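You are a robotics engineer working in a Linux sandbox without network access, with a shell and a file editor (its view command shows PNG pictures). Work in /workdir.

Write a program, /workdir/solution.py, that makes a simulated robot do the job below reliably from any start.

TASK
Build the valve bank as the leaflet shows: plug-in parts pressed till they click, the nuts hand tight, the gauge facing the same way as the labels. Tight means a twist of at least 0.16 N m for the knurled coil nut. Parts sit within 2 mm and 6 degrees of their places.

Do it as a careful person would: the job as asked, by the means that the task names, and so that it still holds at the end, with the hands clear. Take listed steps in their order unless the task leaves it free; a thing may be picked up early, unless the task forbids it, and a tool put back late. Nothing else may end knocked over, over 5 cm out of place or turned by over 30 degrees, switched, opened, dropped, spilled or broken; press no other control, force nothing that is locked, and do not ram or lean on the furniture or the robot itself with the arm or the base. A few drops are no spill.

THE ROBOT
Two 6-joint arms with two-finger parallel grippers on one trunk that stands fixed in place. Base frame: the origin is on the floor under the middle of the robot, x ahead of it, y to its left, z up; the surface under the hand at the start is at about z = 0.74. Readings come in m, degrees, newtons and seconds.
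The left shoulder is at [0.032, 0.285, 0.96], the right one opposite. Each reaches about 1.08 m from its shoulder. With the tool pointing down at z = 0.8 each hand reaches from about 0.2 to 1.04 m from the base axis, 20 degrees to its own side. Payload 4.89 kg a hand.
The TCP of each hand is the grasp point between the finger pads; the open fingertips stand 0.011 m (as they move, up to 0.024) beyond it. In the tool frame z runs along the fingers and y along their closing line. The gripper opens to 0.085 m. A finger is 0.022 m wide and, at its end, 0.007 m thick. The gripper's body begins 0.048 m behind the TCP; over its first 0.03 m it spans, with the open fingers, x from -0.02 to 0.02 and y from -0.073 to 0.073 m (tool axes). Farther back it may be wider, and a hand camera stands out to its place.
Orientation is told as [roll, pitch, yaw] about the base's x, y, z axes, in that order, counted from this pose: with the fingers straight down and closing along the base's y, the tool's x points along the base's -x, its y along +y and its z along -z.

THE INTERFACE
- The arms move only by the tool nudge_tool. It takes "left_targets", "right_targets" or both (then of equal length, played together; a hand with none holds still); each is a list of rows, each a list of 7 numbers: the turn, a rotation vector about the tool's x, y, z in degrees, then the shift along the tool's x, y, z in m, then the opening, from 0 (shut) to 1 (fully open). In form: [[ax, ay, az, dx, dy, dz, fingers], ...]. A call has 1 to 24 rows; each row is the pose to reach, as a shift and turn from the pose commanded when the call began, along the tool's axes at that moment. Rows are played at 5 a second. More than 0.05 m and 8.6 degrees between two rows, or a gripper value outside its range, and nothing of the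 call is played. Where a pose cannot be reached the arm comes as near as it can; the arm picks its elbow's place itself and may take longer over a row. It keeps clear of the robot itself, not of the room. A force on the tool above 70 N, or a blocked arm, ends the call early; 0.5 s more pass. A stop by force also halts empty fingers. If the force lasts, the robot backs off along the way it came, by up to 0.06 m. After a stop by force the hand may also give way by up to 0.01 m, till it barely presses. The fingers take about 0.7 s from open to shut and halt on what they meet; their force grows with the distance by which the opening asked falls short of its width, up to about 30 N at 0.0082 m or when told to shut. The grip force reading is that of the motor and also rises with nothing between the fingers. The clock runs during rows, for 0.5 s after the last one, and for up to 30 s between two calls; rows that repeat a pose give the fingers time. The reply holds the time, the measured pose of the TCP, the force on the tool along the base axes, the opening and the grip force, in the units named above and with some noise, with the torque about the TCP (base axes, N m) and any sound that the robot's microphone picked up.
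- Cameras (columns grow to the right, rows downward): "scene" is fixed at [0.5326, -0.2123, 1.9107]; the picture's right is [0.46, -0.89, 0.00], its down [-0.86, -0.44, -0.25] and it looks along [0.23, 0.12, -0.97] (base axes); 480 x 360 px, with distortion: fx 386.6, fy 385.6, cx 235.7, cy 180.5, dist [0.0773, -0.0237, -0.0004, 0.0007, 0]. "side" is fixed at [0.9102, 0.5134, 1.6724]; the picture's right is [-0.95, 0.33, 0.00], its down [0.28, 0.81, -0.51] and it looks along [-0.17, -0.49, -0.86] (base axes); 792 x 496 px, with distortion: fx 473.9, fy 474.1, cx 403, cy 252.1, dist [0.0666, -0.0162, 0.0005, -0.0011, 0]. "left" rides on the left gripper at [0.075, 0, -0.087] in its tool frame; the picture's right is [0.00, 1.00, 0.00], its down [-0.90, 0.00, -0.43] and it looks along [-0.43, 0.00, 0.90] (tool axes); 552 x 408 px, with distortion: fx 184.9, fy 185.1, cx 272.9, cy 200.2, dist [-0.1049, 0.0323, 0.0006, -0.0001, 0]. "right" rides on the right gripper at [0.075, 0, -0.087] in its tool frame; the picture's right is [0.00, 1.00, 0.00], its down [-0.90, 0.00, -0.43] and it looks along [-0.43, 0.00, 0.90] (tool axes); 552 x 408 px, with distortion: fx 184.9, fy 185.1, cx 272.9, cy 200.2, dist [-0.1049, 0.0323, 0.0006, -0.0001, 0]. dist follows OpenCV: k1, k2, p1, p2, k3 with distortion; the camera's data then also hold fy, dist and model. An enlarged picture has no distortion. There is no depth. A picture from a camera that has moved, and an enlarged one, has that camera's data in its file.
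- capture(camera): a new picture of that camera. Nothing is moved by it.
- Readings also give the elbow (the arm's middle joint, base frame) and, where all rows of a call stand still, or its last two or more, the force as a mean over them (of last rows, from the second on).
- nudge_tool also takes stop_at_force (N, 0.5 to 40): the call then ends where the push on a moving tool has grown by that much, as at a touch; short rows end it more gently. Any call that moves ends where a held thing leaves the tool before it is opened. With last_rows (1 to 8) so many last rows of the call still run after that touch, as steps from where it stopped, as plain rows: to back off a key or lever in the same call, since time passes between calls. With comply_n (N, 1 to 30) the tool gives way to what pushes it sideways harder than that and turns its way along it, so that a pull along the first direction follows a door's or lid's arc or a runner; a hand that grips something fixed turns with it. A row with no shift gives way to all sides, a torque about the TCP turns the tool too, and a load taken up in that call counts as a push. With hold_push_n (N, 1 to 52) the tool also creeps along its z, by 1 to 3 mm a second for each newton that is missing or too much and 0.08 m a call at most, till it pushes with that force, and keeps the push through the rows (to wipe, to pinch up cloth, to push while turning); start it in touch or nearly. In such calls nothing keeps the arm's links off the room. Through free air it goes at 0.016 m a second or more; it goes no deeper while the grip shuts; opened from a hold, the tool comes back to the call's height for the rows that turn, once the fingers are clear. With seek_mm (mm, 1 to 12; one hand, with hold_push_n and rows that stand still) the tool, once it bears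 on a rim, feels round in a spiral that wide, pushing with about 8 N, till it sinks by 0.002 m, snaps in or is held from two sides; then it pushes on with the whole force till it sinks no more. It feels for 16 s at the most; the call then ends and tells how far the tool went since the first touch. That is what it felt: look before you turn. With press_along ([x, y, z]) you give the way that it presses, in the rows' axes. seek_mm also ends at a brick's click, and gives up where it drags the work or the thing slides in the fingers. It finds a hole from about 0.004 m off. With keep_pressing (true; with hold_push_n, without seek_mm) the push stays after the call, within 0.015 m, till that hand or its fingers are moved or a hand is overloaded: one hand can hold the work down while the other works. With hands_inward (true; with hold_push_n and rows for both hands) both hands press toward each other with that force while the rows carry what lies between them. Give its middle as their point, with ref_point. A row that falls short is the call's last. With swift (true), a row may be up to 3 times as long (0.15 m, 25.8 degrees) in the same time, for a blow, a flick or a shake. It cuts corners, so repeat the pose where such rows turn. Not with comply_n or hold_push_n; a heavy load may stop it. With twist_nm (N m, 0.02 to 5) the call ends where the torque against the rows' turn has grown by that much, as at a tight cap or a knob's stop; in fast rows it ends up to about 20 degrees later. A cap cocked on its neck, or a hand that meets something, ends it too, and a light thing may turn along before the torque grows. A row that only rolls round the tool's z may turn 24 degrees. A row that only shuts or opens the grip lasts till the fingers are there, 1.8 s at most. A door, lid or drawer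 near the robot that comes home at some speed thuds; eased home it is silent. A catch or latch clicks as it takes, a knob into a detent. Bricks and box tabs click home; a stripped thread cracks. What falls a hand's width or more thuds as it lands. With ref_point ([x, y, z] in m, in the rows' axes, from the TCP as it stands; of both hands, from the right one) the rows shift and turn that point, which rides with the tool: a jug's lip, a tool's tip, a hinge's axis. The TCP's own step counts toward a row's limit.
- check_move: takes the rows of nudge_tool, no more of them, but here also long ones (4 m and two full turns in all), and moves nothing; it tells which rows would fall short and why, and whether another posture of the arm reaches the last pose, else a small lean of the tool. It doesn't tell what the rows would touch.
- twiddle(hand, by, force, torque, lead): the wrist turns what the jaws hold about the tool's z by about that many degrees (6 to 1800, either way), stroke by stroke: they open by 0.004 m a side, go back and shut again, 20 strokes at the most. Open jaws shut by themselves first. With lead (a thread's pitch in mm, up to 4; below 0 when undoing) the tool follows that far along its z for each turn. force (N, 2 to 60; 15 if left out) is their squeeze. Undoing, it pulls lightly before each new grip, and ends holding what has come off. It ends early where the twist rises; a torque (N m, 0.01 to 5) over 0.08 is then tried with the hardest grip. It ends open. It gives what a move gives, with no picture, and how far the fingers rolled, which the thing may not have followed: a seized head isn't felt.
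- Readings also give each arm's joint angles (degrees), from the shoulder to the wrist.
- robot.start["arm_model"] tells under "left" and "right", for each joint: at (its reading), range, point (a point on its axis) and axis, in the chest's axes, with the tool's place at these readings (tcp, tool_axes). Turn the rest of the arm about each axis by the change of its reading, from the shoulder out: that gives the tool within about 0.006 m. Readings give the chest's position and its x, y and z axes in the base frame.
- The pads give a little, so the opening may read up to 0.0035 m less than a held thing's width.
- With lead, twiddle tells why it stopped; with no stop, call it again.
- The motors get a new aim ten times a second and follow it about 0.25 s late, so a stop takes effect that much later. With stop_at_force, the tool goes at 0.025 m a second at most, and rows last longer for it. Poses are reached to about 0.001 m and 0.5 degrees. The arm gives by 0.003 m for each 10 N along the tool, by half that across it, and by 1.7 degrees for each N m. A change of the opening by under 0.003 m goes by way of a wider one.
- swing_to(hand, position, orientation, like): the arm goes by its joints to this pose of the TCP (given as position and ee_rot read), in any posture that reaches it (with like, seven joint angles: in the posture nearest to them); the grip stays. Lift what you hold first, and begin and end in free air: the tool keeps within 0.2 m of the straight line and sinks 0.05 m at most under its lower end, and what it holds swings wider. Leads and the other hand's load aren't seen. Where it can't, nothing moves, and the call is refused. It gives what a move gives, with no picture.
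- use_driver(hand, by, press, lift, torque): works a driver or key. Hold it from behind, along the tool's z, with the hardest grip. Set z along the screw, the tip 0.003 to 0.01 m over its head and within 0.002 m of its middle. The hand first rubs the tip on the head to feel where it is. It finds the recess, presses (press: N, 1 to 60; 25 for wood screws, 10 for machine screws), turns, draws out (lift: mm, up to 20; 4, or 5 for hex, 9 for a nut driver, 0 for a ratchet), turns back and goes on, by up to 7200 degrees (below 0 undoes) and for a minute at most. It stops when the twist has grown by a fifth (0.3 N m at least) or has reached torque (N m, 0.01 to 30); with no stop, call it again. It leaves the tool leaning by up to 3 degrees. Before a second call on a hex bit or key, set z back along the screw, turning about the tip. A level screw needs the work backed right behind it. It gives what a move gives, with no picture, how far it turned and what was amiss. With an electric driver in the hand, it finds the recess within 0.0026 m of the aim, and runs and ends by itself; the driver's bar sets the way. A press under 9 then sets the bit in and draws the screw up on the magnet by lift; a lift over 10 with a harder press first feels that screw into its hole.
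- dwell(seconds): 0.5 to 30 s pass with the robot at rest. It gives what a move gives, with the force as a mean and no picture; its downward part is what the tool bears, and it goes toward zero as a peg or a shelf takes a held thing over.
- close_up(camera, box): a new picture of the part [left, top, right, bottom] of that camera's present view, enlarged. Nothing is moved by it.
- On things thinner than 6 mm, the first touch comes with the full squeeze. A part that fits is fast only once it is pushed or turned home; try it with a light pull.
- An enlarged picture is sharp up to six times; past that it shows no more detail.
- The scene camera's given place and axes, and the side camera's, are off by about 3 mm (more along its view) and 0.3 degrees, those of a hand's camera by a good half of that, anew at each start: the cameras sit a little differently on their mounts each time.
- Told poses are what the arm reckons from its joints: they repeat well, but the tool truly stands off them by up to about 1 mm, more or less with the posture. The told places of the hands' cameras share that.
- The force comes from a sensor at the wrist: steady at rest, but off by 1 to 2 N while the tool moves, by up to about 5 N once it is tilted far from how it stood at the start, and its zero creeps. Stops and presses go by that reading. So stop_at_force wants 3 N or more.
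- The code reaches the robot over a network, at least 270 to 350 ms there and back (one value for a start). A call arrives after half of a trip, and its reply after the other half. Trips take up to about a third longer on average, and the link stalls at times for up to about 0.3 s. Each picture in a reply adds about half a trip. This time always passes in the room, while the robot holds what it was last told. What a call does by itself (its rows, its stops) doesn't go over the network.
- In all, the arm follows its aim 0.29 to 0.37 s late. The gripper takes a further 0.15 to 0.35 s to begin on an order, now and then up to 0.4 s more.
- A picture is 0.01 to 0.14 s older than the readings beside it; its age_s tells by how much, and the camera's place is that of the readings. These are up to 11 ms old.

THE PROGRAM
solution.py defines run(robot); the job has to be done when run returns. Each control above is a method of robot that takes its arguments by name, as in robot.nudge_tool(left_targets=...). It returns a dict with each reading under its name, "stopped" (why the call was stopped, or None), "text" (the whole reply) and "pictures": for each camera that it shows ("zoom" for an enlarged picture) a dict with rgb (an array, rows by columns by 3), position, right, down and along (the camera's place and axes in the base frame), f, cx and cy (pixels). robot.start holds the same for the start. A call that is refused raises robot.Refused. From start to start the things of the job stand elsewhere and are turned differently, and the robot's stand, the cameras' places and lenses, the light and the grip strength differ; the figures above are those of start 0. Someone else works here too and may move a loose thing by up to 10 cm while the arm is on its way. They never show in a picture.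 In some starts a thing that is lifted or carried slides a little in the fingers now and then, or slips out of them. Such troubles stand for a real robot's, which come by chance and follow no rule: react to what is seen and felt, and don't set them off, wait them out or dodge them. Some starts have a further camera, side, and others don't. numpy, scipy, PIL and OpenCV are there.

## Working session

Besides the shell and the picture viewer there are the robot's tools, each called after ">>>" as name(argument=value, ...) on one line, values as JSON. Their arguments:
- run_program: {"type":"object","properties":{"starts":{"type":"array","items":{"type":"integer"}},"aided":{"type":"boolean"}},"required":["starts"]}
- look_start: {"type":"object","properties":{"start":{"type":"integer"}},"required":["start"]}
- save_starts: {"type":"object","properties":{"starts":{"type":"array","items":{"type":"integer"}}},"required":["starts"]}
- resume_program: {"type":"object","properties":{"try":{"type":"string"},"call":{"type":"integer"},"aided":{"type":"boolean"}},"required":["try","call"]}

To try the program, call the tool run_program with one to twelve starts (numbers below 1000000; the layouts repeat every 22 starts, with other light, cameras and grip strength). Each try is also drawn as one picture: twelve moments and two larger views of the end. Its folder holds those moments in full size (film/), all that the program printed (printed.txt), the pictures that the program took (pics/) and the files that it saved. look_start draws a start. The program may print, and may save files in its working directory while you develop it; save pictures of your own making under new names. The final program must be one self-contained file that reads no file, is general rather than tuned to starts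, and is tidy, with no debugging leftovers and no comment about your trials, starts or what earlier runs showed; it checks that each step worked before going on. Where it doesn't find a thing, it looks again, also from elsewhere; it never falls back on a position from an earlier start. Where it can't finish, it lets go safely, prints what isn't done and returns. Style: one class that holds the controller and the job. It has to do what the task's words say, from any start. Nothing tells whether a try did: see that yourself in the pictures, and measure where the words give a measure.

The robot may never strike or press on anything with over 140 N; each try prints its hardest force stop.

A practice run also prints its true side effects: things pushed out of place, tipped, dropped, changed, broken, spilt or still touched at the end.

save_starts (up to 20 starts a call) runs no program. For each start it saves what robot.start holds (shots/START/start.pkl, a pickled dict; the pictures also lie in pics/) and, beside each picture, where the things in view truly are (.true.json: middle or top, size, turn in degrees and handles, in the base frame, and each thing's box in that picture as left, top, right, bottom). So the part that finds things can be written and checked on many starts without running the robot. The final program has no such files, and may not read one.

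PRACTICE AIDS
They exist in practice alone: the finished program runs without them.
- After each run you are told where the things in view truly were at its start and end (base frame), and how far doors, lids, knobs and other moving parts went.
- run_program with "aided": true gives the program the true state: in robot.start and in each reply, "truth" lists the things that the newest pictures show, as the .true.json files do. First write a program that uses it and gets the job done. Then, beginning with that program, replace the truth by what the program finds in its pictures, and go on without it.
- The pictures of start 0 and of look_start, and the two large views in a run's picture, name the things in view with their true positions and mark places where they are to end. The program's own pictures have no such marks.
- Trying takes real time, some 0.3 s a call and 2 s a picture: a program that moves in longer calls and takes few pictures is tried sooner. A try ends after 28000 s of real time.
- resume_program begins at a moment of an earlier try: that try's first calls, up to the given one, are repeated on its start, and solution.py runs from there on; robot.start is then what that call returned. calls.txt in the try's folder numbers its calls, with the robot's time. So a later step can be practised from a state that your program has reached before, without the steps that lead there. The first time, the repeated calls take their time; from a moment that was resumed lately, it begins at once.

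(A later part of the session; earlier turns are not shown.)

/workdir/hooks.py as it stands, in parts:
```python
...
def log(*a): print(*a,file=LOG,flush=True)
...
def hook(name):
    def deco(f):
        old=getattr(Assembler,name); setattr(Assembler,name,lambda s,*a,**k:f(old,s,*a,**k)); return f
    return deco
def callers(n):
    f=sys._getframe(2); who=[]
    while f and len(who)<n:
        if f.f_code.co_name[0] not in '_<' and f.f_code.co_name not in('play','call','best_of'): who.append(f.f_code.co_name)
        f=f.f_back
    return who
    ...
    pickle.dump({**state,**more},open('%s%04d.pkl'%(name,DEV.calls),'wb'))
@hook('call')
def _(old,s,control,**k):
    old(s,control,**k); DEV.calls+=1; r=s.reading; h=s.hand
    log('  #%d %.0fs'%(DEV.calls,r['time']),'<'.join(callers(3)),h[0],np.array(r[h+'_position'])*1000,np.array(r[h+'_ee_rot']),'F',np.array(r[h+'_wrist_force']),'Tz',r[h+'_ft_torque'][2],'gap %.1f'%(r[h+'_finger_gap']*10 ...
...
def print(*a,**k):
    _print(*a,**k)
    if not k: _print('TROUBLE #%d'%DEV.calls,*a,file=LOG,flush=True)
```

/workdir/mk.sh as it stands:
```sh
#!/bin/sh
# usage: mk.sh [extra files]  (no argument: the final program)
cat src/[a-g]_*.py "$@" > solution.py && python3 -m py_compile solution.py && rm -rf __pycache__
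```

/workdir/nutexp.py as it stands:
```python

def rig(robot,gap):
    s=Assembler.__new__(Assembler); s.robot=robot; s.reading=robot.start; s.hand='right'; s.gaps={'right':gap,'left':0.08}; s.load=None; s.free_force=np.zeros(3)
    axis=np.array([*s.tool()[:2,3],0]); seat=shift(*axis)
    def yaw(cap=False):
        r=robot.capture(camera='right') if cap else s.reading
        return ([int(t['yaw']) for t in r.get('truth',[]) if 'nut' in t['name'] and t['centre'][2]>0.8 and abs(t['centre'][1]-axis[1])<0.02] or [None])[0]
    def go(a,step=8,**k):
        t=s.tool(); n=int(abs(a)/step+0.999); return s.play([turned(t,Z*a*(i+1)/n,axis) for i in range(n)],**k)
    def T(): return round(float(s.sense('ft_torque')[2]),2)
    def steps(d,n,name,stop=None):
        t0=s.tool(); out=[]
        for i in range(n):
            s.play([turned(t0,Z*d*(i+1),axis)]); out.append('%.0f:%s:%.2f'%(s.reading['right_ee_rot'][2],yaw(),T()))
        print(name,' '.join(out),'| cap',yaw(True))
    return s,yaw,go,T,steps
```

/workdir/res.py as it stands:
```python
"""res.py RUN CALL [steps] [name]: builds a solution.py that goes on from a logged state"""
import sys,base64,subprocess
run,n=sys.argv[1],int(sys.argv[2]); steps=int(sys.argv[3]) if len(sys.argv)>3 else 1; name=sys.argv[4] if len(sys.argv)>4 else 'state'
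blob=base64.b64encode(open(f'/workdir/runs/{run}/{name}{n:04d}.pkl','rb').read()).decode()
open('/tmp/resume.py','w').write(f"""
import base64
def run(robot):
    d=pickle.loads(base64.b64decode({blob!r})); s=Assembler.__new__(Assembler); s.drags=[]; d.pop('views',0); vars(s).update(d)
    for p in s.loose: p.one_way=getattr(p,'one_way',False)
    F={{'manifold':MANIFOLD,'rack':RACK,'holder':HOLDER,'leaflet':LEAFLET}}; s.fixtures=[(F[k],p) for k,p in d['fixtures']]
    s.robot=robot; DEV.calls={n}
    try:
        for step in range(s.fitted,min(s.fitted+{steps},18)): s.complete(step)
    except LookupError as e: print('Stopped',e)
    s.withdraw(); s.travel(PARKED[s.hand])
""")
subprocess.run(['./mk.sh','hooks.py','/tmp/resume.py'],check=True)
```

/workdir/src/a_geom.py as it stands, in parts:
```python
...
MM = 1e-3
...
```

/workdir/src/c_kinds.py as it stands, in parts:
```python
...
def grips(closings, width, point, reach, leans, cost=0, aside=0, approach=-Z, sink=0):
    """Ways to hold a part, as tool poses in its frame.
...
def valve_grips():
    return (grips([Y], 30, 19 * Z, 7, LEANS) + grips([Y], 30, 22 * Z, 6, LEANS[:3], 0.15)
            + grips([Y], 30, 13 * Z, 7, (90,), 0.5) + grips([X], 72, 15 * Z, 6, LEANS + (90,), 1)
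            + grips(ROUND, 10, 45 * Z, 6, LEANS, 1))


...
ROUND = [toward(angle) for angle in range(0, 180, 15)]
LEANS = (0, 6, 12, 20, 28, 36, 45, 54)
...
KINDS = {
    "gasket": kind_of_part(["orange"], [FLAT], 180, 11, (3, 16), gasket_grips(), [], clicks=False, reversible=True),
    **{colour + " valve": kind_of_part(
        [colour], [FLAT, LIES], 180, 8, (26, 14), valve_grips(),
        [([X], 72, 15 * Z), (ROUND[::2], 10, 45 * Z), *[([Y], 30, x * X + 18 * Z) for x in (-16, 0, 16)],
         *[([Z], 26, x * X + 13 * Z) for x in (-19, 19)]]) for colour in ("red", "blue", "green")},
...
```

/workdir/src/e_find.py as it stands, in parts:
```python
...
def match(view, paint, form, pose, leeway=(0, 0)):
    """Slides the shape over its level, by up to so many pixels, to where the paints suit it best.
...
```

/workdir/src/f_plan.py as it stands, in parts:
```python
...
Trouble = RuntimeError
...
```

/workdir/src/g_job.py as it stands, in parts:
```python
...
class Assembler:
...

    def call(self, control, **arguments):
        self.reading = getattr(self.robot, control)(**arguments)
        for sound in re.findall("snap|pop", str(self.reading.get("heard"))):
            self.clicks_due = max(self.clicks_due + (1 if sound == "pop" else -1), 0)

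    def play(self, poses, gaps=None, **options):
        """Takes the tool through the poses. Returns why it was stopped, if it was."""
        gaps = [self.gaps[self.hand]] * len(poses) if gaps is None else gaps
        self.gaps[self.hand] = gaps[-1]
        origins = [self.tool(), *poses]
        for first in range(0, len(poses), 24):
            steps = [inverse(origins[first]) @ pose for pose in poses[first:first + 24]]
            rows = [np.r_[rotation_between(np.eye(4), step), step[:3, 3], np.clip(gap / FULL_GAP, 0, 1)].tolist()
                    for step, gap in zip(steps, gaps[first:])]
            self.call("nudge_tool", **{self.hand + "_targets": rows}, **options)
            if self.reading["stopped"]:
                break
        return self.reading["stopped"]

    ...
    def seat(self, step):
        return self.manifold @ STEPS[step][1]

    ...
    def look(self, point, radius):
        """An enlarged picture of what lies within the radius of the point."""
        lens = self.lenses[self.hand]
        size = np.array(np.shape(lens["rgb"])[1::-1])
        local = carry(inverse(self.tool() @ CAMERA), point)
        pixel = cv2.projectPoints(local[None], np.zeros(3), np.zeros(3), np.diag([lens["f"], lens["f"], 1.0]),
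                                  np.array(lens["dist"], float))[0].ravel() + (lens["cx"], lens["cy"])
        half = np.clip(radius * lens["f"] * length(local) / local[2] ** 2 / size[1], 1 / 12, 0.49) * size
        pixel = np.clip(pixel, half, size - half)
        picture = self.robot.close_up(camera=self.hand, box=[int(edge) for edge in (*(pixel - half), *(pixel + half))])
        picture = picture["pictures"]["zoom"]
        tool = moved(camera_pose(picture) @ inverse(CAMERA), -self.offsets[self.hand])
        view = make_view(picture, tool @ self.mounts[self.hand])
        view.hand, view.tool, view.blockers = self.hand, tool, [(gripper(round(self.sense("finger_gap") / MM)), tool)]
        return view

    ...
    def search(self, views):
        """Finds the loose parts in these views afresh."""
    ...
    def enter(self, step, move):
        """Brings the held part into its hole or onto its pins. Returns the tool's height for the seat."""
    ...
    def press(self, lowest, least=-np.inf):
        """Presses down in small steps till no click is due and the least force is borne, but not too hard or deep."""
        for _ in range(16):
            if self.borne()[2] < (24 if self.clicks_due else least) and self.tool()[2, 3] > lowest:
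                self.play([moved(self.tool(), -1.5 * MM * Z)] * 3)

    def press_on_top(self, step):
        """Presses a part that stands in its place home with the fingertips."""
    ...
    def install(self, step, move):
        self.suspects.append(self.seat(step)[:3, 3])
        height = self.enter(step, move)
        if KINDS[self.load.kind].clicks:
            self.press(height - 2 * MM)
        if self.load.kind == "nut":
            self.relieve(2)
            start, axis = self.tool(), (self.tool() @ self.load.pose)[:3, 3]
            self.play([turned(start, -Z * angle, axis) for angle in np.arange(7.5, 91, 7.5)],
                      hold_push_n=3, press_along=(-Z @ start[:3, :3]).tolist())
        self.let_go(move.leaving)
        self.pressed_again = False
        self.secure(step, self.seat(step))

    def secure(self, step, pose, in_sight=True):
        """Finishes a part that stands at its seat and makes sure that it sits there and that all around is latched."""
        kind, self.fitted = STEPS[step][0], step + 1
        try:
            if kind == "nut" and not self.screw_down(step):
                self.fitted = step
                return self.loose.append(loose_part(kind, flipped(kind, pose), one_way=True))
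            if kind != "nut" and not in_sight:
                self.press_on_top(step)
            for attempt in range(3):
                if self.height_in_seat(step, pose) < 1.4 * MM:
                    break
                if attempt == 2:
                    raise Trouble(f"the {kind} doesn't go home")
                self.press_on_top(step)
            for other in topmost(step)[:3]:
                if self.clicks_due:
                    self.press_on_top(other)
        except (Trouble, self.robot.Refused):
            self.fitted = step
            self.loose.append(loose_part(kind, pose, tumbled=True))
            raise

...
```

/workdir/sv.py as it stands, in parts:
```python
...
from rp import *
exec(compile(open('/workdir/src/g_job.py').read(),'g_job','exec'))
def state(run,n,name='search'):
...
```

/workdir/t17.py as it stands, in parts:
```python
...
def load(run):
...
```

```bash
cd /workdir; sed -n 127,196p runs/028_start91/log.txt | cut -c1-200; sed -n 155,221p runs/028_start87/log.txt | cut -c1-200
```

```text
STEP 5 red valve #107 real 595s
TAKE after #107 red valve right [1021.1 -106.5  740. ] -> [899.7 -33.4 771. ] seat tilt 28>28 w10 gc1.0 slack 6.0 6.0 cost 3.09 1
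  #108 203s fingers<travel<take r [ 899.2 -208.3  837.7] [-0.3 -0.3 -0.2] F [ 0.4 -0.5 -0.4] Tz -0.01 gap 21.7 0.1  
  #109 206s travel<take<advance r [1013.6 -111.1  846.9] [  0.3 -28.1  32.7] F [-0.2 -0.4  1.2] Tz 0.04 gap 21.7 0.2  
    fit#110 red valve 0.86 [1021.3 -106.6  739.5] d [ 0.3 -0.1 -0.5] [0.  0.  0.1]
  #111 209s lower<take<advance r [1014.2 -111.1  800.6] [  0.3 -28.1  32.7] F [-0.2 -0.4  0.9] Tz 0.03 gap 21.7 0.2  
    fit#112 red valve 0.87 [1021.4 -106.7  739.9] d [ 0.1 -0.1  0.3] [0.  0.  0.1]
  #113 212s fingers<take<advance r [1014.2 -111.   800.7] [  0.  -27.7  32.9] F [-0.1 -0.5  1.5] Tz 0.02 gap 9.9 36.4  
    fit#114 red valve 0.86 [1021.2 -106.6  739.8] d [-0.1 -0.2  0.2] [ 0.1 -0.2  0. ]
  #115 214s rise<take<advance r [1014.1 -111.   844.7] [  0.  -27.6  32.9] F [-0.5 -0.6 -1. ] Tz 0.02 gap 9.9 36.7  
  #116 218s travel<bring<enter r [893.6 -27.6 855.9] [  0.4 -27.9 -45.3] F [-0.5  1.3  0.5] Tz -0.04 gap 9.9 36.8  
    fit#117 red valve 0.46 [901.1 -34.7 793.7] d [ 0.3 -0.4 -1.2] [-1.2 -1.2 -0.1]
    fit#117 red valve 0.53 [901.2 -35.  793.5] d [ 0.2 -0.3 -0.2] [-0.   0.  -0.1]
    fit#117 red valve 0.54 [902.7 -35.9 792.4] d [-1.1  1.4 -2.8] [ 5.2  4.9 -0.2]
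    fit#117 red valve 0.54 [903.  -36.6 791.5] d [-1.4  1.3 -1. ] [ 5.7  5.6 -0.2]
    fit#117 red valve 0.54 [900.9 -34.9 793.7] d [-1.5  1.2 -3.1] [ 0.   0.2 -0.1]
    fit#117 red valve 0.57 [901.6 -35.4 792.8] d [-0.2 -0.1  0.6] [-1.2 -1.1 -0.2]
SLIP () red valve [-0.3 -0.2  2.4] [ 0.1 -1.7  0.1]
    fit#118 manifold 0.90 [ 899.9 -120.5  768.1] d [ 0.3 -0.1  0.1] [-0.   0.1  0. ]
    fit#118 manifold 0.90 [ 899.9 -120.5  768.1] d [-0.7 -1.1  0.1] [-0.   0.1  0. ]
  #119 222s lower<enter<install r [893.9 -27.  845.3] [  0.  -25.9 -44.7] F [-0.9  1.2 -0.2] Tz 0.0 gap 9.9 36.9  
  #120 225s lower<feel_down<enter r [894.7 -27.6 840.2] [  0.1 -26.1 -44.8] F [1.7 1.2 0.4] Tz -0.02 gap 9.9 36.3  stopped in row 8 (right hand): the force on the tool changed by as much as was asked;
  #121 226s press<install<advance r [894.5 -27.5 840.3] [  0.1 -26.1 -44.8] F [2.5 0.7 0.8] Tz 0.0 gap 9.9 36.7  
  #122 228s press<install<advance r [894.5 -27.4 840.2] [  0.1 -26.2 -44.8] F [2.5 0.2 3.7] Tz -0.01 gap 9.9 37.0  
  #123 230s press<install<advance r [894.5 -27.4 840.2] [  0.1 -26.3 -44.8] F [ 2.2 -0.2  5.1] Tz -0.01 gap 9.9 36.6  
  #124 231s press<install<advance r [894.5 -27.5 839.9] [  0.  -26.3 -44.8] F [ 2.1 -0.6  8. ] Tz -0.02 gap 9.9 36.6  
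  #125 233s press<install<advance r [894.4 -27.6 839.6] [  0.1 -26.4 -44.8] F [ 1.9 -0.9  9.7] Tz 0.01 gap 9.9 36.7  
  #126 234s press<install<advance r [894.5 -27.7 839.3] [  0.1 -26.5 -44.8] F [ 1.6 -0.8 11.5] Tz 0.01 gap 9.9 37.0  
  #127 236s press<install<advance r [894.4 -27.6 839.2] [  0.1 -26.5 -44.7] F [ 1.  -1.1 13.5] Tz 0.04 gap 9.9 36.6  
  #128 237s press<install<advance r [894.4 -27.5 839.2] [  0.1 -26.6 -44.7] F [ 0.2 -1.4 16.7] Tz 0.07 gap 9.9 36.9  
  #129 239s press<install<advance r [894.3 -27.4 839.1] [  0.1 -26.7 -44.7] F [ 0.1 -1.9 18.1] Tz 0.06 gap 9.9 36.9  
  #130 241s press<install<advance r [894.2 -27.1 838.8] [  0.1 -26.8 -44.7] F [-0.6 -2.  21. ] Tz 0.05 gap 9.9 36.7  
  #131 242s press<install<advance r [894.1 -26.8 838.6] [  0.1 -26.8 -44.8] F [-0.7 -2.2 22.7] Tz 0.03 gap 9.9 36.3  
  #132 244s press<install<advance r [893.9 -26.3 838.4] [  0.1 -26.8 -44.8] F [-0.8 -2.  24.1] Tz 0.02 gap 9.9 36.9  
  #133 245s move<relieve<let_go r [893.9 -26.8 838.4] [  0.1 -26.4 -44.7] F [ 2.4  0.3 13.4] Tz 0.03 gap 9.9 36.9  
  #134 247s fingers<let_go<install r [893.9 -27.  838.5] [  0.1 -26.5 -44.7] F [-0.2  1.5  1.4] Tz -0.04 gap 22.0 0.0  
  #135 249s rise<let_go<install r [894.1 -27.2 874.9] [ -0.2 -26.  -44.6] F [-1.   1.5  0.8] Tz -0.03 gap 22.0 0.1  
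    fit#136 manifold 0.91 [ 899.8 -120.6  767.9] d [ 0.2 -0.2 -0.1] [-0.   0.1  0.1]
    fit#136 manifold 0.93 [ 899.9 -121.4  767.4] d [ 1.3  0.  -0.6] [-0.  -0.   0.1]
    fit#136 manifold 0.93 [ 899.9 -121.4  767.4] d [-0.7  0.  -0.6] [-0.  -0.   0.1]
    fit#137 red valve 0.59 [900.9 -34.9 772. ] d [ 1.3 -0.1  1.6] [-0.8  0.5 -1.1]
HEIGHT red valve 1.6 due 1
  #138 252s fingers<travel<press_on_top r [894.1 -27.2 874.9] [ -0.2 -26.  -44.6] F [-0.3  1.6  1. ] Tz -0.06 gap 14.1 0.0  
  #139 256s travel<press_on_top<secure r [899.2 -33.5 866.5] [ 0.1 -6.1 -0.2] F [ 0.2 -0.1 -0.1] Tz 0.01 gap 14.1 0.0  
    fit#140 manifold 0.90 [ 899.9 -120.5  768. ] d [ 0.3 -0.2  0. ] [-0.   0.   0.1]
    fit#140 manifold 0.91 [ 899.9 -120.6  768. ] d [-0.7  0.8  0. ] [-0.   0.   0.1]
    fit#140 manifold 0.91 [ 899.9 -120.5  768. ] d [-0.7 -1.1  0. ] [-0.   0.   0.1]
  #141 258s move<settle<press_on_top r [899.5 -33.7 866.5] [ 0.1 -6.2 -0.2] F [-0.2 -0.2  0.2] Tz 0.01 gap 14.1 0.0  
  #142 263s lower<press_on_top<secure r [900.2 -33.3 828.6] [ 0.1 -6.2  0.3] F [ 0.  -0.4  1.1] Tz 0.0 gap 14.1 0.0  stopped in row 22 (right hand): the force on the tool changed by as much as was ask
  #143 264s press<press_on_top<secure r [900.2 -33.6 828.4] [ 0.  -6.2  0.3] F [ 0.  -1.4  3.7] Tz 0.01 gap 14.1 0.0  
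  #144 266s press<press_on_top<secure r [900.2 -34.2 828.2] [ 0.1 -6.2  0.3] F [-0.5 -1.1  5.1] Tz 0.01 gap 14.1 0.5  
  #145 268s press<press_on_top<secure r [900.4 -34.2 828.1] [ 0.  -5.7  0.4] F [-1.6 -1.9  7.6] Tz 0.01 gap 14.1 0.8  
  #146 269s press<press_on_top<secure r [900.4 -34.2 828.1] [-0.1 -5.9  0.4] F [-0.8 -1.4  8.3] Tz 0.03 gap 14.1 1.3  
  #147 271s press<press_on_top<secure r [900.4 -34.  828. ] [-0.2 -5.8  0.4] F [-2.3 -2.6 12.5] Tz 0.04 gap 14.1 0.4  
  #148 272s press<press_on_top<secure r [900.4 -34.1 828. ] [-0.1 -5.9  0.4] F [-1.2 -1.3 13.6] Tz 0.05 gap 14.1 1.1  
  #149 274s press<press_on_top<secure r [900.4 -34.  828. ] [-0.2 -5.8  0.5] F [-3.  -2.7 17. ] Tz 0.08 gap 14.1 0.6  
  #150 276s press<press_on_top<secure r [900.3 -34.1 827.9] [-0.1 -5.9  0.5] F [-2.3 -1.9 18.3] Tz 0.12 gap 14.1 0.8  
  #151 277s press<press_on_top<secure r [899.4 -33.9 826.4] [ 0.  -5.7  0.6] F [-5.4 -2.2 19.5] Tz 0.14 gap 14.1 0.4  
  #152 279s press<press_on_top<secure r [899.3 -33.7 826.2] [-0.1 -5.7  0.7] F [-6.5 -3.3 22. ] Tz 0.18 gap 14.4 1.4  
  #153 280s press<press_on_top<secure r [899.2 -33.7 825.9] [-0.2 -5.7  0.7] F [-7.1 -3.9 23.6] Tz 0.2 gap 14.4 1.8  
  #154 282s press<press_on_top<secure r [899.4 -33.7 823.3] [-0.2 -5.8  0.6] F [-5.7 -3.5 22.7] Tz 0.16 gap 14.4 1.7  
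  #155 283s press<press_on_top<secure r [899.6 -33.7 823.1] [-0.2 -5.7  0.6] F [-6.5 -3.9 23.8] Tz 0.13 gap 14.4 2.3  
  #156 285s press<press_on_top<secure r [899.9 -33.6 822.9] [-0.1 -5.8  0.6] F [-7.  -3.9 26.9] Tz 0.16 gap 14.8 2.4 snap 
  #157 286s rise<press_on_top<secure r [899.8 -33.1 852.2] [ 0.  -5.8  0.3] F [ 0.  -0.3  0.2] Tz -0.01 gap 14.1 0.1  
    fit#158 manifold 0.91 [ 899.9 -120.6  767.8] d [ 0.3 -0.2 -0.2] [-0.   0.   0.1]
    fit#158 manifold 0.91 [ 899.9 -120.6  767.8] d [ 1.2 -1.2 -0.2] [-0.   0.   0.1]
    fit#159 red valve 0.75 [899.5 -33.6 770.7] d [-0.5  0.1 -0. ] [-0.2 -0.3 -1. ]
HEIGHT red valve -0.0 due 0
STEP 6 blue valve #159 real 704s
TAKE after #159 blue valve right [675.  327.5 740. ] -> [899.6 -91.4 771. ] seat tilt 28>28 w30 gc0.0 slack 6.0 5.0 cost 1.99 1
STEP 5 red valve #119 real 576s
TAKE after #119 red valve left [962.1  46.5 740. ] -> [850.4 -82.8 771. ] seat tilt 20>20 w10 gc1.0 slack 6.0 6.0 cost 2.60 1
  #120 223s travel<use<take r [ 450.1 -580.3 1049.7] [0.1 0.  0.2] F [ 0.1  0.  -0.1] Tz 0.0 gap 43.5 0.0  
  #121 226s fingers<travel<take l [ 450.1  580.1 1050.1] [ 0.2  0.  -0.1] F [ 0.7 -0.3 -0.1] Tz 0.01 gap 22.0 0.1  
  #122 232s travel<take<advance l [954.9  46.3 847.3] [  0.1 -19.8  -2. ] F [-0.6  0.1  0.7] Tz 0.0 gap 22.0 0.2  
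  #123 233s travel<take<advance l [955.4  45.9 847.4] [  0.1 -19.9  -2. ] F [-0.9  0.2  0.7] Tz 0.0 gap 22.0 0.1  
    fit#124 red valve 0.83 [962.2  46.5 739.8] d [ 0.1 -0.  -0.2] [0. 0. 0.]
  #125 236s lower<take<advance l [956.3  47.1 802.5] [  0.1 -19.9  -1.5] F [0.5 1.  1.2] Tz -0.04 gap 22.0 0.1  
    fit#126 red valve 0.88 [962.2  46.4 740.2] d [ 0.  -0.1  0.5] [ 0.   0.  -0.1]
  #127 238s fingers<take<advance l [956.   47.3 802.2] [ -0.2 -20.1  -1.4] F [0.3 0.  1.2] Tz 0.0 gap 10.0 27.9  
    fit#128 red valve 0.87 [962.3  46.8 740.4] d [ 0.3 -0.1  0.2] [ 0.1  0.4 -0.1]
  #129 241s rise<take<advance l [956.   47.5 846.5] [ -0.2 -20.   -1.4] F [ 0.7 -0.5 -1. ] Tz 0.01 gap 10.0 27.5  
  #130 244s travel<bring<enter l [848.7 -77.5 857.9] [  0.1 -20.  -75.2] F [-0.2  0.4  0. ] Tz 0.03 gap 10.0 27.8  
    fit#131 red valve 0.88 [850.1 -83.6 795.5] d [ 0.  -0.3 -0.2] [ 0.2 -0.  -0.1]
    fit#132 manifold 0.90 [ 850.7 -171.3  767.5] d [ 0.8 -1.6 -0.5] [-0.1  0.   0.2]
    fit#132 manifold 0.91 [ 850.7 -171.2  767.5] d [ 1.8 -2.5 -0.5] [-0.1  0.   0.2]
    fit#132 manifold 0.91 [ 850.8 -171.2  767.5] d [-0.2 -2.4 -0.5] [-0.1  0.   0.3]
  #133 248s lower<enter<install l [849.  -77.7 842.7] [  0.  -19.9 -75.2] F [ 0.1 -0.2  0.1] Tz 0.01 gap 10.0 27.7  
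  #134 249s move<settle<enter l [849.3 -78.4 843.2] [  0.2 -20.4 -75.3] F [ 0.5 -0.2  0.2] Tz -0.01 gap 10.0 28.0  
  #135 251s lower<feel_down<enter l [849.4 -78.3 839.7] [ -0.3 -20.6 -75.1] F [ 0.4 -1.2  1.1] Tz -0.04 gap 10.0 27.9  stopped in row 7 (left hand): the force on the tool changed by as much as was ask
  #136 253s lower<feel_down<enter l [849.6 -78.6 839.4] [ -0.4 -20.1 -74.6] F [ 0.4 -0.4  1.6] Tz -0.01 gap 10.0 28.1  stopped in row 5 (left hand): the force on the tool changed by as much as was ask
  #137 254s move<held_fast<enter l [849.7 -78.4 840.7] [ -0.4 -20.1 -74.6] F [0.2 0.5 0.3] Tz -0.02 gap 10.0 28.2  
  #138 255s move<held_fast<enter l [849.8 -78.5 842.2] [ -0.4 -20.1 -74.6] F [ 0.2  0.3 -0.5] Tz -0.01 gap 10.0 27.6  
  #139 256s move<held_fast<enter l [849.8 -78.5 843.2] [ -0.4 -20.1 -74.6] F [-0.3  1.1 -0.7] Tz 0.0 gap 10.0 27.9  
  #140 258s move<held_fast<enter l [849.1 -77.7 845.2] [ -0.4 -20.1 -74.6] F [ 0.4  0.9 -0.5] Tz -0.03 gap 10.0 27.8  
FAST False
  #141 259s move<enter<install l [849.2 -78.  856.1] [ -0.4 -20.1 -74.6] F [ 0.3 -0.5 -0.7] Tz -0.02 gap 10.0 28.3  
  #142 260s move<settle<travel l [849.6 -76.6 856.7] [  0.1 -19.9 -75.3] F [ 0.2  0.2 -1.1] Tz -0.01 gap 10.0 27.6  
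    fit#143 red valve 0.84 [851.1 -82.4 794.5] d [ 0.1 -0.4 -0.2] [ 0.2 -0.  -0.1]
    fit#144 manifold 0.88 [ 850.8 -171.3  767.5] d [ 0.8 -1.5 -0.5] [-0.1  0.   0.2]
    fit#144 manifold 0.90 [ 850.8 -171.2  767.6] d [ 1.8 -2.4 -0.4] [-0.1  0.   0.2]
  #145 263s lower<enter<install l [849.2 -78.2 844.1] [  0.2 -20.4 -75.3] F [ 0.1 -0.7 -1. ] Tz 0.03 gap 10.0 27.7  
  #146 264s move<settle<enter l [849.3 -78.1 843.2] [  0.2 -20.4 -75.3] F [-0.3  0.2 -0.7] Tz 0.01 gap 10.0 28.1  
  #147 266s lower<feel_down<enter l [849.4 -77.7 839. ] [ -0.3 -20.1 -74.7] F [ 0.6 -0.8 -0.9] Tz 0.05 gap 10.0 27.6  stopped in row 7 (left hand): the force on the tool changed by as much as was aske
  #148 268s lower<feel_down<enter l [849.2 -77.9 839.1] [ -0.1 -20.1 -74.8] F [ 0.6 -0.8  0.5] Tz 0.0 gap 10.0 27.5  stopped in row 3 (left hand): the force on the tool changed by as much as was asked
  #149 286s enter<install<advance l [850.4 -82.2 834.1] [ -0.4 -21.  -77.8] F [2.2 0.8 9. ] Tz -0.03 gap 9.5 28.0  
  #150 287s press<install<advance l [850.5 -82.4 834. ] [ -0.5 -20.9 -77.8] F [-0.2  2.4 10.3] Tz -0.04 gap 9.5 28.1  
  #151 289s press<install<advance l [850.4 -82.2 833.9] [ -0.4 -21.1 -77.8] F [ 0.4  0.9 11.7] Tz 0.01 gap 9.5 28.0  
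  #152 290s press<install<advance l [850.4 -82.2 833.9] [ -0.4 -21.1 -77.8] F [-2.8  4.  15.8] Tz -0.02 gap 9.5 27.7  
  #153 292s press<install<advance l [850.4 -82.2 833.9] [ -0.4 -21.1 -77.8] F [-2.3  3.1 16.2] Tz 0.01 gap 9.5 28.1  
  #154 293s press<install<advance l [850.4 -82.1 833.8] [ -0.3 -21.2 -77.8] F [-3.6  3.9 20.4] Tz -0.02 gap 9.5 27.9  
  #155 295s press<install<advance l [850.3 -82.1 833.8] [ -0.3 -21.3 -77.9] F [-4.3  3.2 22.2] Tz 0.0 gap 9.5 27.8  
  #156 297s press<install<advance l [850.2 -82.  833.7] [ -0.3 -21.4 -77.9] F [-5.1  3.5 25.5] Tz -0.02 gap 9.5 27.3  
  #157 298s move<relieve<let_go l [850.3 -82.  833.7] [ -0.4 -21.2 -77.9] F [-2.1  2.1 12.1] Tz -0.03 gap 9.5 27.9  
  #158 300s fingers<let_go<install l [850.2 -82.  833.7] [ -0.4 -21.2 -77.9] F [-0.4  0.  -0.1] Tz 0.02 gap 22.0 0.1  
  #159 302s rise<let_go<install l [849.4 -82.6 870.4] [ -0.5 -20.8 -77.8] F [0.7 0.3 0.6] Tz -0.06 gap 22.0 0.0  
    fit#160 manifold 0.88 [ 850.7 -171.2  767.6] d [ 0.7 -1.5 -0.4] [-0.1  0.   0.3]
    fit#160 manifold 0.88 [ 850.7 -171.4  767.6] d [ 1.7 -0.6 -0.4] [-0.1  0.   0.3]
    fit#160 manifold 0.89 [ 850.7 -171.2  767.7] d [ 1.7 -2.4 -0.3] [-0.1  0.   0.3]
    fit#161 red valve 0.71 [850.8 -85.4 771.9] d [ 0.2 -1.1  1.4] [-0.2  0.   1.6]
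HEIGHT red valve 1.4 due 1
  #162 309s travel<use<press_on_top l [ 450.9  579.7 1050.9] [-0.3  0.2  0.1] F [ 0.3 -0.8 -0.4] Tz 0.02 gap 22.0 0.1  
  #163 310s travel<use<press_on_top l [ 451.1  579.7 1051. ] [-0.2  0.2  0.1] F [ 0.3 -0.8  0.2] Tz 0.01 gap 22.0 0.1  
  #164 312s move<settle<travel l [ 449.7  580.2 1049.9] [-0.2  0.2  0.1] F [ 0.4 -1.1  0.2] Tz 0.01 gap 22.0 0.1  
  #165 313s fingers<travel<press_on_top r [ 450.2 -580.4 1049.4] [0.1 0.  0.2] F [-0.7  0.1  0.5] Tz -0.01 gap 13.5 0.0  
  #166 319s travel<press_on_top<secure r [850.4 -82.7 866.7] [-0.3  0.1 -0.2] F [ 0.1 -0.2  0.1] Tz -0.02 gap 13.5 0.1  
    fit#167 manifold 0.94 [ 849.5 -170.2  768.7] d [-0.5 -0.4  0.7] [0.  0.  0.3]
    fit#167 manifold 0.94 [ 849.5 -170.2  768.7] d [-1.5  0.6  0.7] [0.  0.  0.3]
  #168 321s move<settle<press_on_top r [849.4 -83.6 866.7] [ 0.4 -0.1 -0.2] F [-0.5 -0.3  0.5] Tz -0.02 gap 13.5 0.1  
  #169 322s lower<press_on_top<secure r [849.6 -83.4 864.1] [ 0.4 -0.1 -0.2] F [ 0.  -0.1  1.1] Tz -0.02 gap 13.5 0.2  stopped in row 4 (right hand): the force on the tool changed by as much as was as
  #170 324s press<press_on_top<secure r [849.6 -83.5 864. ] [ 0.4 -0.1 -0.2] F [-0.4 -0.2  3.7] Tz -0.01 gap 13.5 0.0  
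  #171 326s press<press_on_top<secure r [849.6 -83.6 863.9] [ 0.3 -0.1 -0.2] F [-1.1 -0.6  5.3] Tz -0.02 gap 13.5 0.6  
  #172 327s press<press_on_top<secure r [849.6 -83.3 863.8] [ 0.3 -0.2 -0.2] F [-1.6 -0.6  7.1] Tz -0.01 gap 13.5 0.4  
  #173 329s press<press_on_top<secure r [849.6 -83.4 863.7] [ 0.3 -0.3 -0.2] F [-2.1 -0.5 10.7] Tz -0.02 gap 13.5 0.8  
  #174 330s press<press_on_top<secure r [849.6 -83.4 863.7] [ 0.3 -0.3 -0.2] F [-3.  -0.6 12.4] Tz -0.03 gap 13.5 1.0  
  #175 332s press<press_on_top<secure r [850.3 -83.5 862.2] [ 0.3 -0.4 -0.3] F [-0.3 -0.4 12.1] Tz -0.06 gap 14.7 0.7 snap 
  #176 333s rise<press_on_top<secure r [849.8 -83.2 900.3] [ 0.4 -0.1 -0.2] F [ 0.1 -0.2 -0.2] Tz -0.03 gap 13.5 0.1  
```

```bash
cd /workdir; grep -H " pop" runs/0*/log.txt | cut -c1-210; echo; grep -h "^HEIGHT" runs/01[6-9]*/log.txt runs/02*/log.txt | grep -v "due 0" | sort | uniq -c; echo; python3 - <<'EOF'
import re,glob
from collections import defaultdict
import numpy as np
S=defaultdict(list)
for f in sorted(glob.glob('runs/02[48]*/log.txt')+glob.glob('runs/019*/log.txt')):
    L=open(f).read().split('\n')
    for i,l in enumerate(L):
        if l.startswith('HEIGHT'):
            m=re.search(r'fit#\d+ (.*?) (\d\.\d\d) ',L[i-1])
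            if m: S[m[1].split()[-1]].append((float(m[2]),f.split('/')[1],l.split()[-3]))
for k,v in S.items():
    v.sort(); print(k,len(v),np.percentile([a[0] for a in v],[5,25,50]),v[:5])
EOF
```

```text
runs/016_start12/log.txt:  #297 507s move<enter<install r [849.  -83.2 879.6] [-0.3 -0.5 14.9] F [ 0.2 -0.4  1.3] Tz 0.02 gap 25.9 22.0 pop 
runs/016_start13/log.txt:  #797 1648s fingers<let_go<install r [ 872.7 -318.4  801.1] [0.3 0.4 0.3] F [0.3 0.1 0.7] Tz 0.03 gap 26.9 0.0 pop 
runs/016_start13/log.txt:  #828 1697s fingers<let_go<install r [ 826.1 -318.   800.8] [ 0.3 -6.3 -0.1] F [0.1 0.  0.3] Tz 0.04 gap 26.9 0.1 pop 
runs/017_start43/log.txt:  #631 1467s fingers<let_go<install r [ 837.1 -334.5  797.1] [  0.   45.1 -60.5] F [0.1 0.1 0.8] Tz 0.03 gap 24.9 0.1 pop 
runs/028_start87/log.txt:  #614 1345s fingers<let_go<install r [ 870.8 -318.3  801.1] [ -0.2   0.3 -15.5] F [-0.2  0.1  0.9] Tz -0.02 gap 26.7 0.1 pop 
runs/028_start87/log.txt:  #644 1398s fingers<let_go<install r [ 836.6 -334.5  797.9] [  0.1  44.8 -59.8] F [-0.3  0.2  0.8] Tz -0.06 gap 24.8 0.1 pop 

      1 HEIGHT blanking block 6.9 due 1
      3 HEIGHT blanking block 7.0 due 1
      1 HEIGHT blanking block 7.1 due 1
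      1 HEIGHT blanking block 7.3 due 1
      1 HEIGHT gauge 1.3 due 1
      1 HEIGHT red valve 1.4 due 1
      1 HEIGHT red valve 1.6 due 1
      1 HEIGHT silencer -0.0 due 1
      1 HEIGHT silencer 0.2 due 1
      1 HEIGHT silencer 0.5 due 1

gasket 122 [0.99 1.   1.  ] [(0.82, '019_start49', '-0.1'), (0.84, '024_start76', '0.1'), (0.96, '019_start45', '-0.2'), (0.98, '019_start50', '-0.2'), (0.99, '019_start48', '-0.8')]
valve 91 [0.78 0.85 0.87] [(0.59, '028_start91', '1.6'), (0.66, '019_start45', '0.7'), (0.71, '028_start87', '1.4'), (0.75, '019_start48', '-0.0'), (0.75, '028_start91', '-0.0')]
block 36 [0.845 0.87  0.9  ] [(0.82, '024_start74', '-0.4'), (0.83, '019_start44', '7.3'), (0.85, '024_start68', '-0.2'), (0.86, '019_start44', '6.9'), (0.86, '024_start69', '-0.1')]
coil 96 [0.89 0.93 0.94] [(0.8, '019_start52', '-0.4'), (0.81, '024_start75', '3.0'), (0.86, '024_start75', '2.3'), (0.88, '024_start75', '2.5'), (0.89, '024_start75', '2.4')]
silencer 58 [0.84 0.88 0.93] [(0.68, '019_start49', '0.0'), (0.81, '019_start48', '0.1'), (0.84, '019_start50', '0.3'), (0.84, '019_start53', '0.2'), (0.84, '024_start80', '0.1')]
coupling 33 [0.6  0.7  0.77] [(0.59, '019_start52', '1.2'), (0.6, '019_start44', '1.3'), (0.6, '024_start81', '1.2'), (0.62, '019_start44', '2.7'), (0.65, '019_start50', '0.9')]
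nut 74 [0.6565 0.7    0.73  ] [(0.63, '024_start68', '0.5'), (0.65, '019_start48', '-0.2'), (0.65, '024_start69', '0.3'), (0.65, '028_start84', '0.2'), (0.66, '028_start82', '0.2')]
gauge 30 [0.97 0.98 0.98] [(0.89, '024_start74', '-0.0'), (0.97, '024_start80', '0.4'), (0.97, '028_start82', '0.4'), (0.97, '028_start84', '0.3'), (0.97, '028_start88', '0.4')]
```

```bash
cd /workdir; python3 - <<'EOF'
import re,glob
from collections import defaultdict,Counter
R=defaultdict(list)
for f in sorted(glob.glob('runs/02[48]*/log.txt')+glob.glob('runs/01[789]*/log.txt')):
    if '028_start78' in f or '018_start32' in f: continue
    L=open(f).read().split('\n'); cur=None
    for l in L+['STEP']:
        if l.startswith(('TAKE','STEP')):
            if cur and cur['entered']: R[cur['key']].append((cur['retry'],cur['press'],cur['trouble'],f.split('/')[1]))
            cur=None
            m=re.match(r'TAKE after #\d+ (.*?)T? (left|right) .* (seat|stop) tilt (\d+)>(\d+) w(\d+) gc(\S+)',l)
            if m and m[3]=='seat': cur=dict(key=(m[1].split()[-1],int(m[6]),'lean>30' if int(m[5])>30 else ''),retry=0,press=0,trouble=0,entered=0)
        if cur:
            cur['entered']+='feel_down' in l
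            cur['retry']+='move<enter<' in l
            cur['press']+='lower<press_on_top' in l
            cur['trouble']+=l.startswith('TROUBLE') and 'Step' in l
for k in sorted(R):
    v=R[k]; print(k,len(v),'retry',sum(a[0]>0 for a in v),'press',sum(a[1]>0 for a in v),'trouble',sum(a[2]>0 for a in v),[a[3][:3]+'_'+a[3][9:] for a in v if a[1] or a[2]][:8])
EOF
```

```text
('block', 30, '') 3 retry 0 press 0 trouble 0 []
('block', 30, 'lean>30') 2 retry 0 press 0 trouble 0 []
('block', 52, '') 30 retry 2 press 1 trouble 2 ['019_44', '019_44']
('coil', 32, '') 95 retry 17 press 2 trouble 1 ['024_75', '028_87']
('coil', 32, 'lean>30') 5 retry 2 press 0 trouble 0 []
('coupling', 15, '') 28 retry 0 press 0 trouble 0 []
('coupling', 15, 'lean>30') 4 retry 0 press 3 trouble 0 ['019_44', '019_50', '024_81']
('gasket', 32, '') 157 retry 7 press 0 trouble 0 []
('gasket', 54, '') 3 retry 2 press 0 trouble 0 []
('gauge', 22, '') 3 retry 1 press 2 trouble 0 ['019_52', '019_53']
('gauge', 42, 'lean>30') 28 retry 2 press 1 trouble 0 ['028_83']
('nut', 26, '') 95 retry 1 press 0 trouble 3 ['024_67', '024_68', '024_72']
('silencer', 15, '') 54 retry 0 press 1 trouble 0 ['028_87']
('silencer', 15, 'lean>30') 11 retry 1 press 2 trouble 0 ['017_43', '028_87']
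('valve', 10, '') 16 retry 1 press 2 trouble 0 ['028_87', '028_91']
('valve', 10, 'lean>30') 4 retry 1 press 0 trouble 0 []
('valve', 30, '') 65 retry 3 press 0 trouble 0 []
('valve', 30, 'lean>30') 18 retry 1 press 0 trouble 0 []
('valve', 72, 'lean>30') 2 retry 0 press 0 trouble 0 []
```

```bash
cd /workdir; grep -n "self.call(\|self.robot\." src/*.py; python3 - <<'EOF'
p='src/g_job.py'
s=open(p).read()
def rep(a,b):
    global s
    assert s.count(a)==1,a
    s=s.replace(a,b)
rep('''    def call(self, control, **arguments):
        self.reading = getattr(self.robot, control)(**arguments)
        for sound in re.findall("snap|pop", str(self.reading.get("heard"))):
            self.clicks_due = max(self.clicks_due + (1 if sound == "pop" else -1), 0)
''','''    def listen(self, reply):
        """Passes a reply on, keeping count of the latches that were heard to take or to come undone."""
        for sound in re.findall("snap|pop", str(reply.get("heard"))):
            self.clicks_due = max(self.clicks_due + (1 if sound == "pop" else -1), 0)
        return reply

    def nudge(self, rows, **options):
        self.reading = self.listen(self.robot.nudge_tool(**{self.hand + "_targets": rows}, **options))
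''')
rep('''            self.call("nudge_tool", **{self.hand + "_targets": rows}, **options)
''','''            self.nudge(rows, **options)
''')
rep('''        picture = self.robot.close_up(camera=self.hand, box=[int(edge) for edge in (*(pixel - half), *(pixel + half))])
        picture = picture["pictures"]["zoom"]
''','''        window = [int(edge) for edge in (*(pixel - half), *(pixel + half))]
        picture = self.listen(self.robot.close_up(camera=self.hand, box=window))["pictures"]["zoom"]
''')
rep('''        self.suspects.append(self.seat(step)[:3, 3])
        height = self.enter(step, move)
        if KINDS[self.load.kind].clicks:
            self.press(height - 2 * MM)
''','''        self.suspects.append(self.seat(step)[:3, 3])
        if KINDS[self.load.kind].clicks:
            self.clicks_due = 1
            self.press(self.enter(step, move) - 2 * MM)
        else:
            self.enter(step, move)
''')
rep('''                    self.press_on_top(other)
''','''                    self.press_on_top(other)
            if self.clicks_due and KINDS[kind].clicks:
                raise Trouble(f"the {kind} hasn't clicked")
''')
open(p,'w').write(s)
p='src/c_kinds.py'
s=open(p).read()
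rep('grips(ROUND, 10, 45 * Z, 6, LEANS, 1))','grips(ROUND, 10, 45 * Z, 6, LEANS, 1.6))')
open(p,'w').write(s)
p='hooks.py'
s=open(p).read()
rep("""@hook('call')
def _(old,s,control,**k):
    old(s,control,**k);""","""@hook('nudge')
def _(old,s,rows,**k):
    old(s,rows,**k);""")
rep("not in('play','call','best_of')","not in('play','nudge','best_of')")
open(p,'w').write(s)
EOF
grep -n "call\b" chaos.py res.py nutexp.py | head; cat t4.py | head -50; cat runs/028_start87/calls.txt | sed -n 610,618p
```

```text
src/g_job.py:57:            self.call("nudge_tool", **{self.hand + "_targets": rows}, **options)
src/g_job.py:145:        picture = self.robot.close_up(camera=self.hand, box=[int(edge) for edge in (*(pixel - half), *(pixel + half))])
src/g_job.py:553:        except (Trouble, self.robot.Refused):
src/g_job.py:666:            except (Trouble, self.robot.Refused) as trouble:
src/g_job.py:680:        except (LookupError, Trouble, self.robot.Refused) as trouble:
src/g_job.py:683:            with suppress(Trouble, self.robot.Refused):
from t2 import *
FIX=pickle.load(open('fix.pkl','rb'))
ALL=['gasket']*4+['red valve','blue valve','green valve','blanking block']+['coil']*3+['nut']*3+['silencer']*2+['coupling','gauge']
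NAME={'gasket':'valve gasket','blanking block':'blanking block','coil':'solenoid coil','nut':'knurled coil nut','coupling':'supply coupling','gauge':'manifold gauge'}
def one(i):
    t=time.time(); vs=prep(i); fixed=list(zip((MANIFOLD,RACK,HOLDER,LEAFLET),FIX[i]))
    parts=spot(vs,ALL,fixed); T=truth(i); s=''; worst=0
    for p in parts:
        c=carry(p.pose,SHAPES[p.kind].middle)
        if p.kind=='silencer': e=0
        else: e=min([length(np.array(x['centre'])-c) for x in T if x['name']==NAME.get(p.kind,'plug-in valve')] or [9])*1000
        up=p.pose[2,2]
        if p.tumbled or e>3 or p.merit<0.4 or (up<0.99 and not(p.kind=='gauge' and p.pose[2,0]<-0.99)): s+=' [%s %.2f%s e%.0f up%.1f]'%(p.kind,p.merit,'T'*p.tumbled,e,up)
    print(i,len(parts),'%.0fs'%(time.time()-t),s,flush=True)
    return [(p.kind,p.pose) for p in parts]
if __name__=='__main__':
    from multiprocessing import Pool
    cv2.setNumThreads(1)
    ids=[int(a) for a in sys.argv[1:]] or list(range(22))
    with Pool(2) as p: R=p.map(one,ids,1)
    if len(ids)==22: pickle.dump(R,open('parts.pkl','wb'))
610 1336.3 s close_up
611 1338.2 s nudge_tool
612 1341.5 s nudge_tool
613 1343.1 s nudge_tool
614 1345.1 s nudge_tool
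615 1346.7 s nudge_tool
616 1347.0 s close_up
617 1347.7 s close_up
618 1349.8 s nudge_tool
```

```bash
cd /workdir; export OMP_NUM_THREADS=1 OPENBLAS_NUM_THREADS=1; cat t6.py | head -40; (time python3 t6.py) 2>&1 | cut -c1-330 | tail -30
```

```text
from t4 import *
PARTS=pickle.load(open('parts.pkl','rb'))
def sim(i):
    t0=time.time(); M=FIX[i][0].copy(); M[2,3]=0.768; fixed=list(zip((MANIFOLD,RACK,HOLDER,LEAFLET),(M,*FIX[i][1:])))
    parts=[loose_part(k,p) for k,p in PARTS[i]]
    area=np.array([p.pose[:3,3] for p in parts]+[T[:3,3] for _,T in fixed])
    out=''; n=0; tools={h:moved(DOWN,(0.45,0.58*SIDES[h],1.05)) for h in SIDES}
    for kind,seat in STEPS:
        s=''
        for k in range(5):
            ms=[]
            for p in [p for p in parts if p.kind==kind]:
                maps=height_maps(fixed+things_of([q for q in parts if q is not p]))
                m=plan(maps,p,seatings(kind,M@seat),stopovers(p,free_places(maps,area),M@STEPS[17][1]),tools)
                if m: ms.append(m); m.maps=maps
                if m and m.cost<1.7: break
            if not ms:
                s+='FAIL'; p=[p for p in parts if p.kind==kind][0]; maps=height_maps(fixed+things_of([q for q in parts if q is not p]))
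                def feas(stops):
                    o=set()
                    for st in stops:
                        for h in SIDES:
                            for j in np.flatnonzero(np.isfinite(grip_costs(kind,st,h,None,())))[:150]:
                                g=KINDS[kind].grips[j]
                                if best_fit(maps,h,[q@g.pose for q in stroke(kind,st)],g.width): o.add((h[0],int(j)))
                    return sorted(o)
                a=feas([stop_at(q) for q in likenesses(p)]); b=feas(seatings(kind,M@seat)[:2])
                s+='(%s yaw%.0f pick %s seat %s) '%((carry(inverse(M),p.pose[:3,3])*1000).round(),heading(p.pose[:3,2] if p.pose[2,2]<0.9 else p.pose[:3,0]),a if len(a)<8 else len(a),b if len(b)<8 else len(b)); parts=[q for q in parts if q is not p]; fixed.append((SHAPES[kind],M@seat)); break
            m=min(ms,key=lambda m:m.cost); n+=1
            a,b=m.source@m.grip.pose,m.target.pose@m.grip.pose
            r=route(m.maps,m.hand,tools[m.hand],shift(z=HOVER)@a,m.grip.width+0.01); tools[m.hand]=shift(z=HOVER)@b
            s+='%s%.0f>%.0f%s%s%s '%(m.hand[0].upper(),angle_of(-a[2,2]),angle_of(-b[2,2]),'s' if m.grip.width<0.011 else '','!'*int(m.taking<0.003)+'?'*int(m.leaving<0.003),'' if r else 'NOROUTE')
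            m.part.pose=m.target.pose
            if m.target.seat: parts=[q for q in parts if q is not m.part]; fixed.append((SHAPES[kind],M@seat)); break
        if s!='R0>0 ' and ('FAIL' in s or 'NOR' in s or not os.environ.get('Q')): out+=kind[:3]+':'+s
    out and print(i,(M[:2,3]*1000).round(),n,'%.0fs'%(time.time()-t0),out,flush=True)
if __name__=='__main__':
    from multiprocessing import Pool
    cv2.setNumThreads(1)
    for k,K in KINDS.items():
gasket 288 -0.5; red valve 438 -0.5; blanking block 228 -0.5; coil 360 -0.4; nut 1008 -0.4; silencer 552 0.9; coupling 552 1.1; gauge 336 0.6; 
0 [ 851. -170.] 19 5s red:L36>36 blu:R12>12 gre:R28>28 bla:R20>20 coi:L12>12 coi:L20>20 coi:L0>0 R0>0 sil:R12>12 gau:R36>58 
1 [ 900. -120.] 21 7s gas:R6>6 gas:R6>6 red:L28>28 blu:L28>28 gre:L36>36 bla:R12>12 coi:L20>20 coi:R6>6 coi:L0>0 R6>6 nut:L28>28 nut:L0>0 R12>12 nut:L36>36 R6>6 cou:R28>28 gau:R36>58 
2 [ 901. -120.] 19 5s gas:R6>6 gas:R6>6 red:R12>12 blu:L28>28 gre:L36>36 coi:L20>20 coi:R12>12 coi:R12>12 nut:R20>20 nut:R28>28 nut:L12>12 R6>6 cou:R12>12 gau:R36>58 
3 [ 901. -120.] 21 6s gas:R6>6 gas:R6>6 red:R28>28s blu:R28>28 gre:L36>36 coi:R12>12 coi:R20>20 coi:L0>0 R6>6 nut:R12>12 nut:R12>12 nut:L12>12 R6>6 sil:R36>36 cou:R12>12 gau:R45>20 L39>39 
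4 [ 850. -171.] 19 4s blu:R12>12 gre:L36>36 coi:L12>12 coi:R20>20 coi:R20>20 nut:R20>20 nut:R12>12 sil:R6>6 gau:R0>0 L36>58 
5 [ 850. -121.] 20 4s red:L6>6 blu:L12>12 gre:L28>28 coi:R6>6 coi:L12>12 coi:L20>20 nut:R12>12 nut:L6>6 R0>0 cou:R6>6 gau:R12>12 L36>58 
6 [ 900. -121.] 21 5s gas:R6>6 gas:R6>6 red:R12>12 blu:L28>28 gre:R20>20 bla:R28>28 coi:R12>12 coi:R6>6 coi:L0>0 R6>6 nut:R20>20 nut:R20>20 nut:L0>0 R6>6 cou:R28>28 gau:R45>45 L36>58 
7 [ 851. -172.] 18 4s red:L12>12 blu:L28>28 gre:R6>6 bla:R12>12 coi:R28>28 sil:R28>28 cou:R6>6 gau:R36>58 
8 [ 850. -120.] 18 4s blu:L36>36s gre:L28>28 coi:R6>6 nut:L12>12 nut:L20>20 nut:R20>20 cou:R6>6 gau:L36>55 
9 [ 850. -121.] 19 4s red:R20>20 blu:R6>6 gre:R6>6 bla:R12>12 coi:L12>12 coi:L12>12 coi:L20>20 nut:R6>6 nut:L20>20 nut:R28>28 sil:R12>12 gau:R12>12 L36>58 
10 [ 850. -220.] 19 4s red:L28>28 blu:L36>36 gre:R12>12 coi:R6>6 nut:R12>12 sil:R12>12 sil:R12>12 cou:R6>6 gau:R0>0 R36>58 
11 [ 901. -120.] 20 5s gas:R6>6 gas:R6>6 red:L20>20 blu:R12>12 gre:R36>36 coi:L20>20 coi:R6>6 coi:R6>6 nut:L28>28 nut:L0>0 R12>12 nut:L12>12 R6>6 cou:R12>12 gau:R36>58 
12 [ 849. -170.] 18 4s red:L28>28 blu:L28>28 gre:L36>36 coi:R12>12 coi:R12>12 sil:R45>45 gau:R36>58 
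13 [ 850. -170.] 18 4s red:L12>12 blu:R12>12 gre:R12>12 coi:L12>12 coi:L20>20 coi:R12>12 nut:R12>12 sil:R6>6 gau:R36>55 
14 [ 849. -171.] 20 5s blu:R20>20 gre:L36>36 nut:L20>20 nut:L28>28 R0>0 cou:R20>20 gau:R0>0 L36>58 
15 [ 851. -171.] 19 4s red:L12>12 blu:R36>36 gre:R12>12 coi:R20>20 coi:R11>0 nut:L20>20 gau:R12>12 L36>58 
16 [ 850. -170.] 19 4s red:L12>12 blu:L28>28 gre:R36>36 bla:R36>36 nut:R6>6 nut:L45>45 cou:R6>6 gau:R12>12 L36>58 
17 [ 851. -170.] 18 4s red:R20>20 blu:L28>28 gre:L28>28s coi:R6>6 coi:L20>20 gau:R36>58 
18 [ 851. -220.] 20 4s blu:L45>45 gre:L0>0 R12>12 bla:R28>28 coi:R12>12 gau:R12>12 L36>58 
19 [ 901. -170.] 19 4s gas:R6>6 red:L36>36 blu:L45>45 gre:L12>12 R12>12 coi:L20>20 coi:R6>6 nut:R20>20 nut:R6>6 nut:R6>6 cou:R6>6 gau:R36>58 
20 [ 850. -121.] 19 5s red:L6>6 blu:R36>36 gre:R12>12 coi:R6>6 coi:R12>12 nut:R6>6 nut:L28>28 cou:R6>6 gau:R12>12 L36>58 
21 [ 850. -170.] 19 4s red:L20>20 blu:R12>12 gre:R20>20 bla:R12>12 coi:L12>12 coi:L28>28 nut:R20>20 sil:R45>45 gau:R12>12 L36>58 

real	0m55.795s
user	1m43.423s
sys	0m1.012s
```

```bash
cd /workdir; awk 'length>120{print FILENAME": "FNR}' src/*.py; ./mk.sh hooks.py; cp -r src old/src_029
```

```text
(no output)
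```

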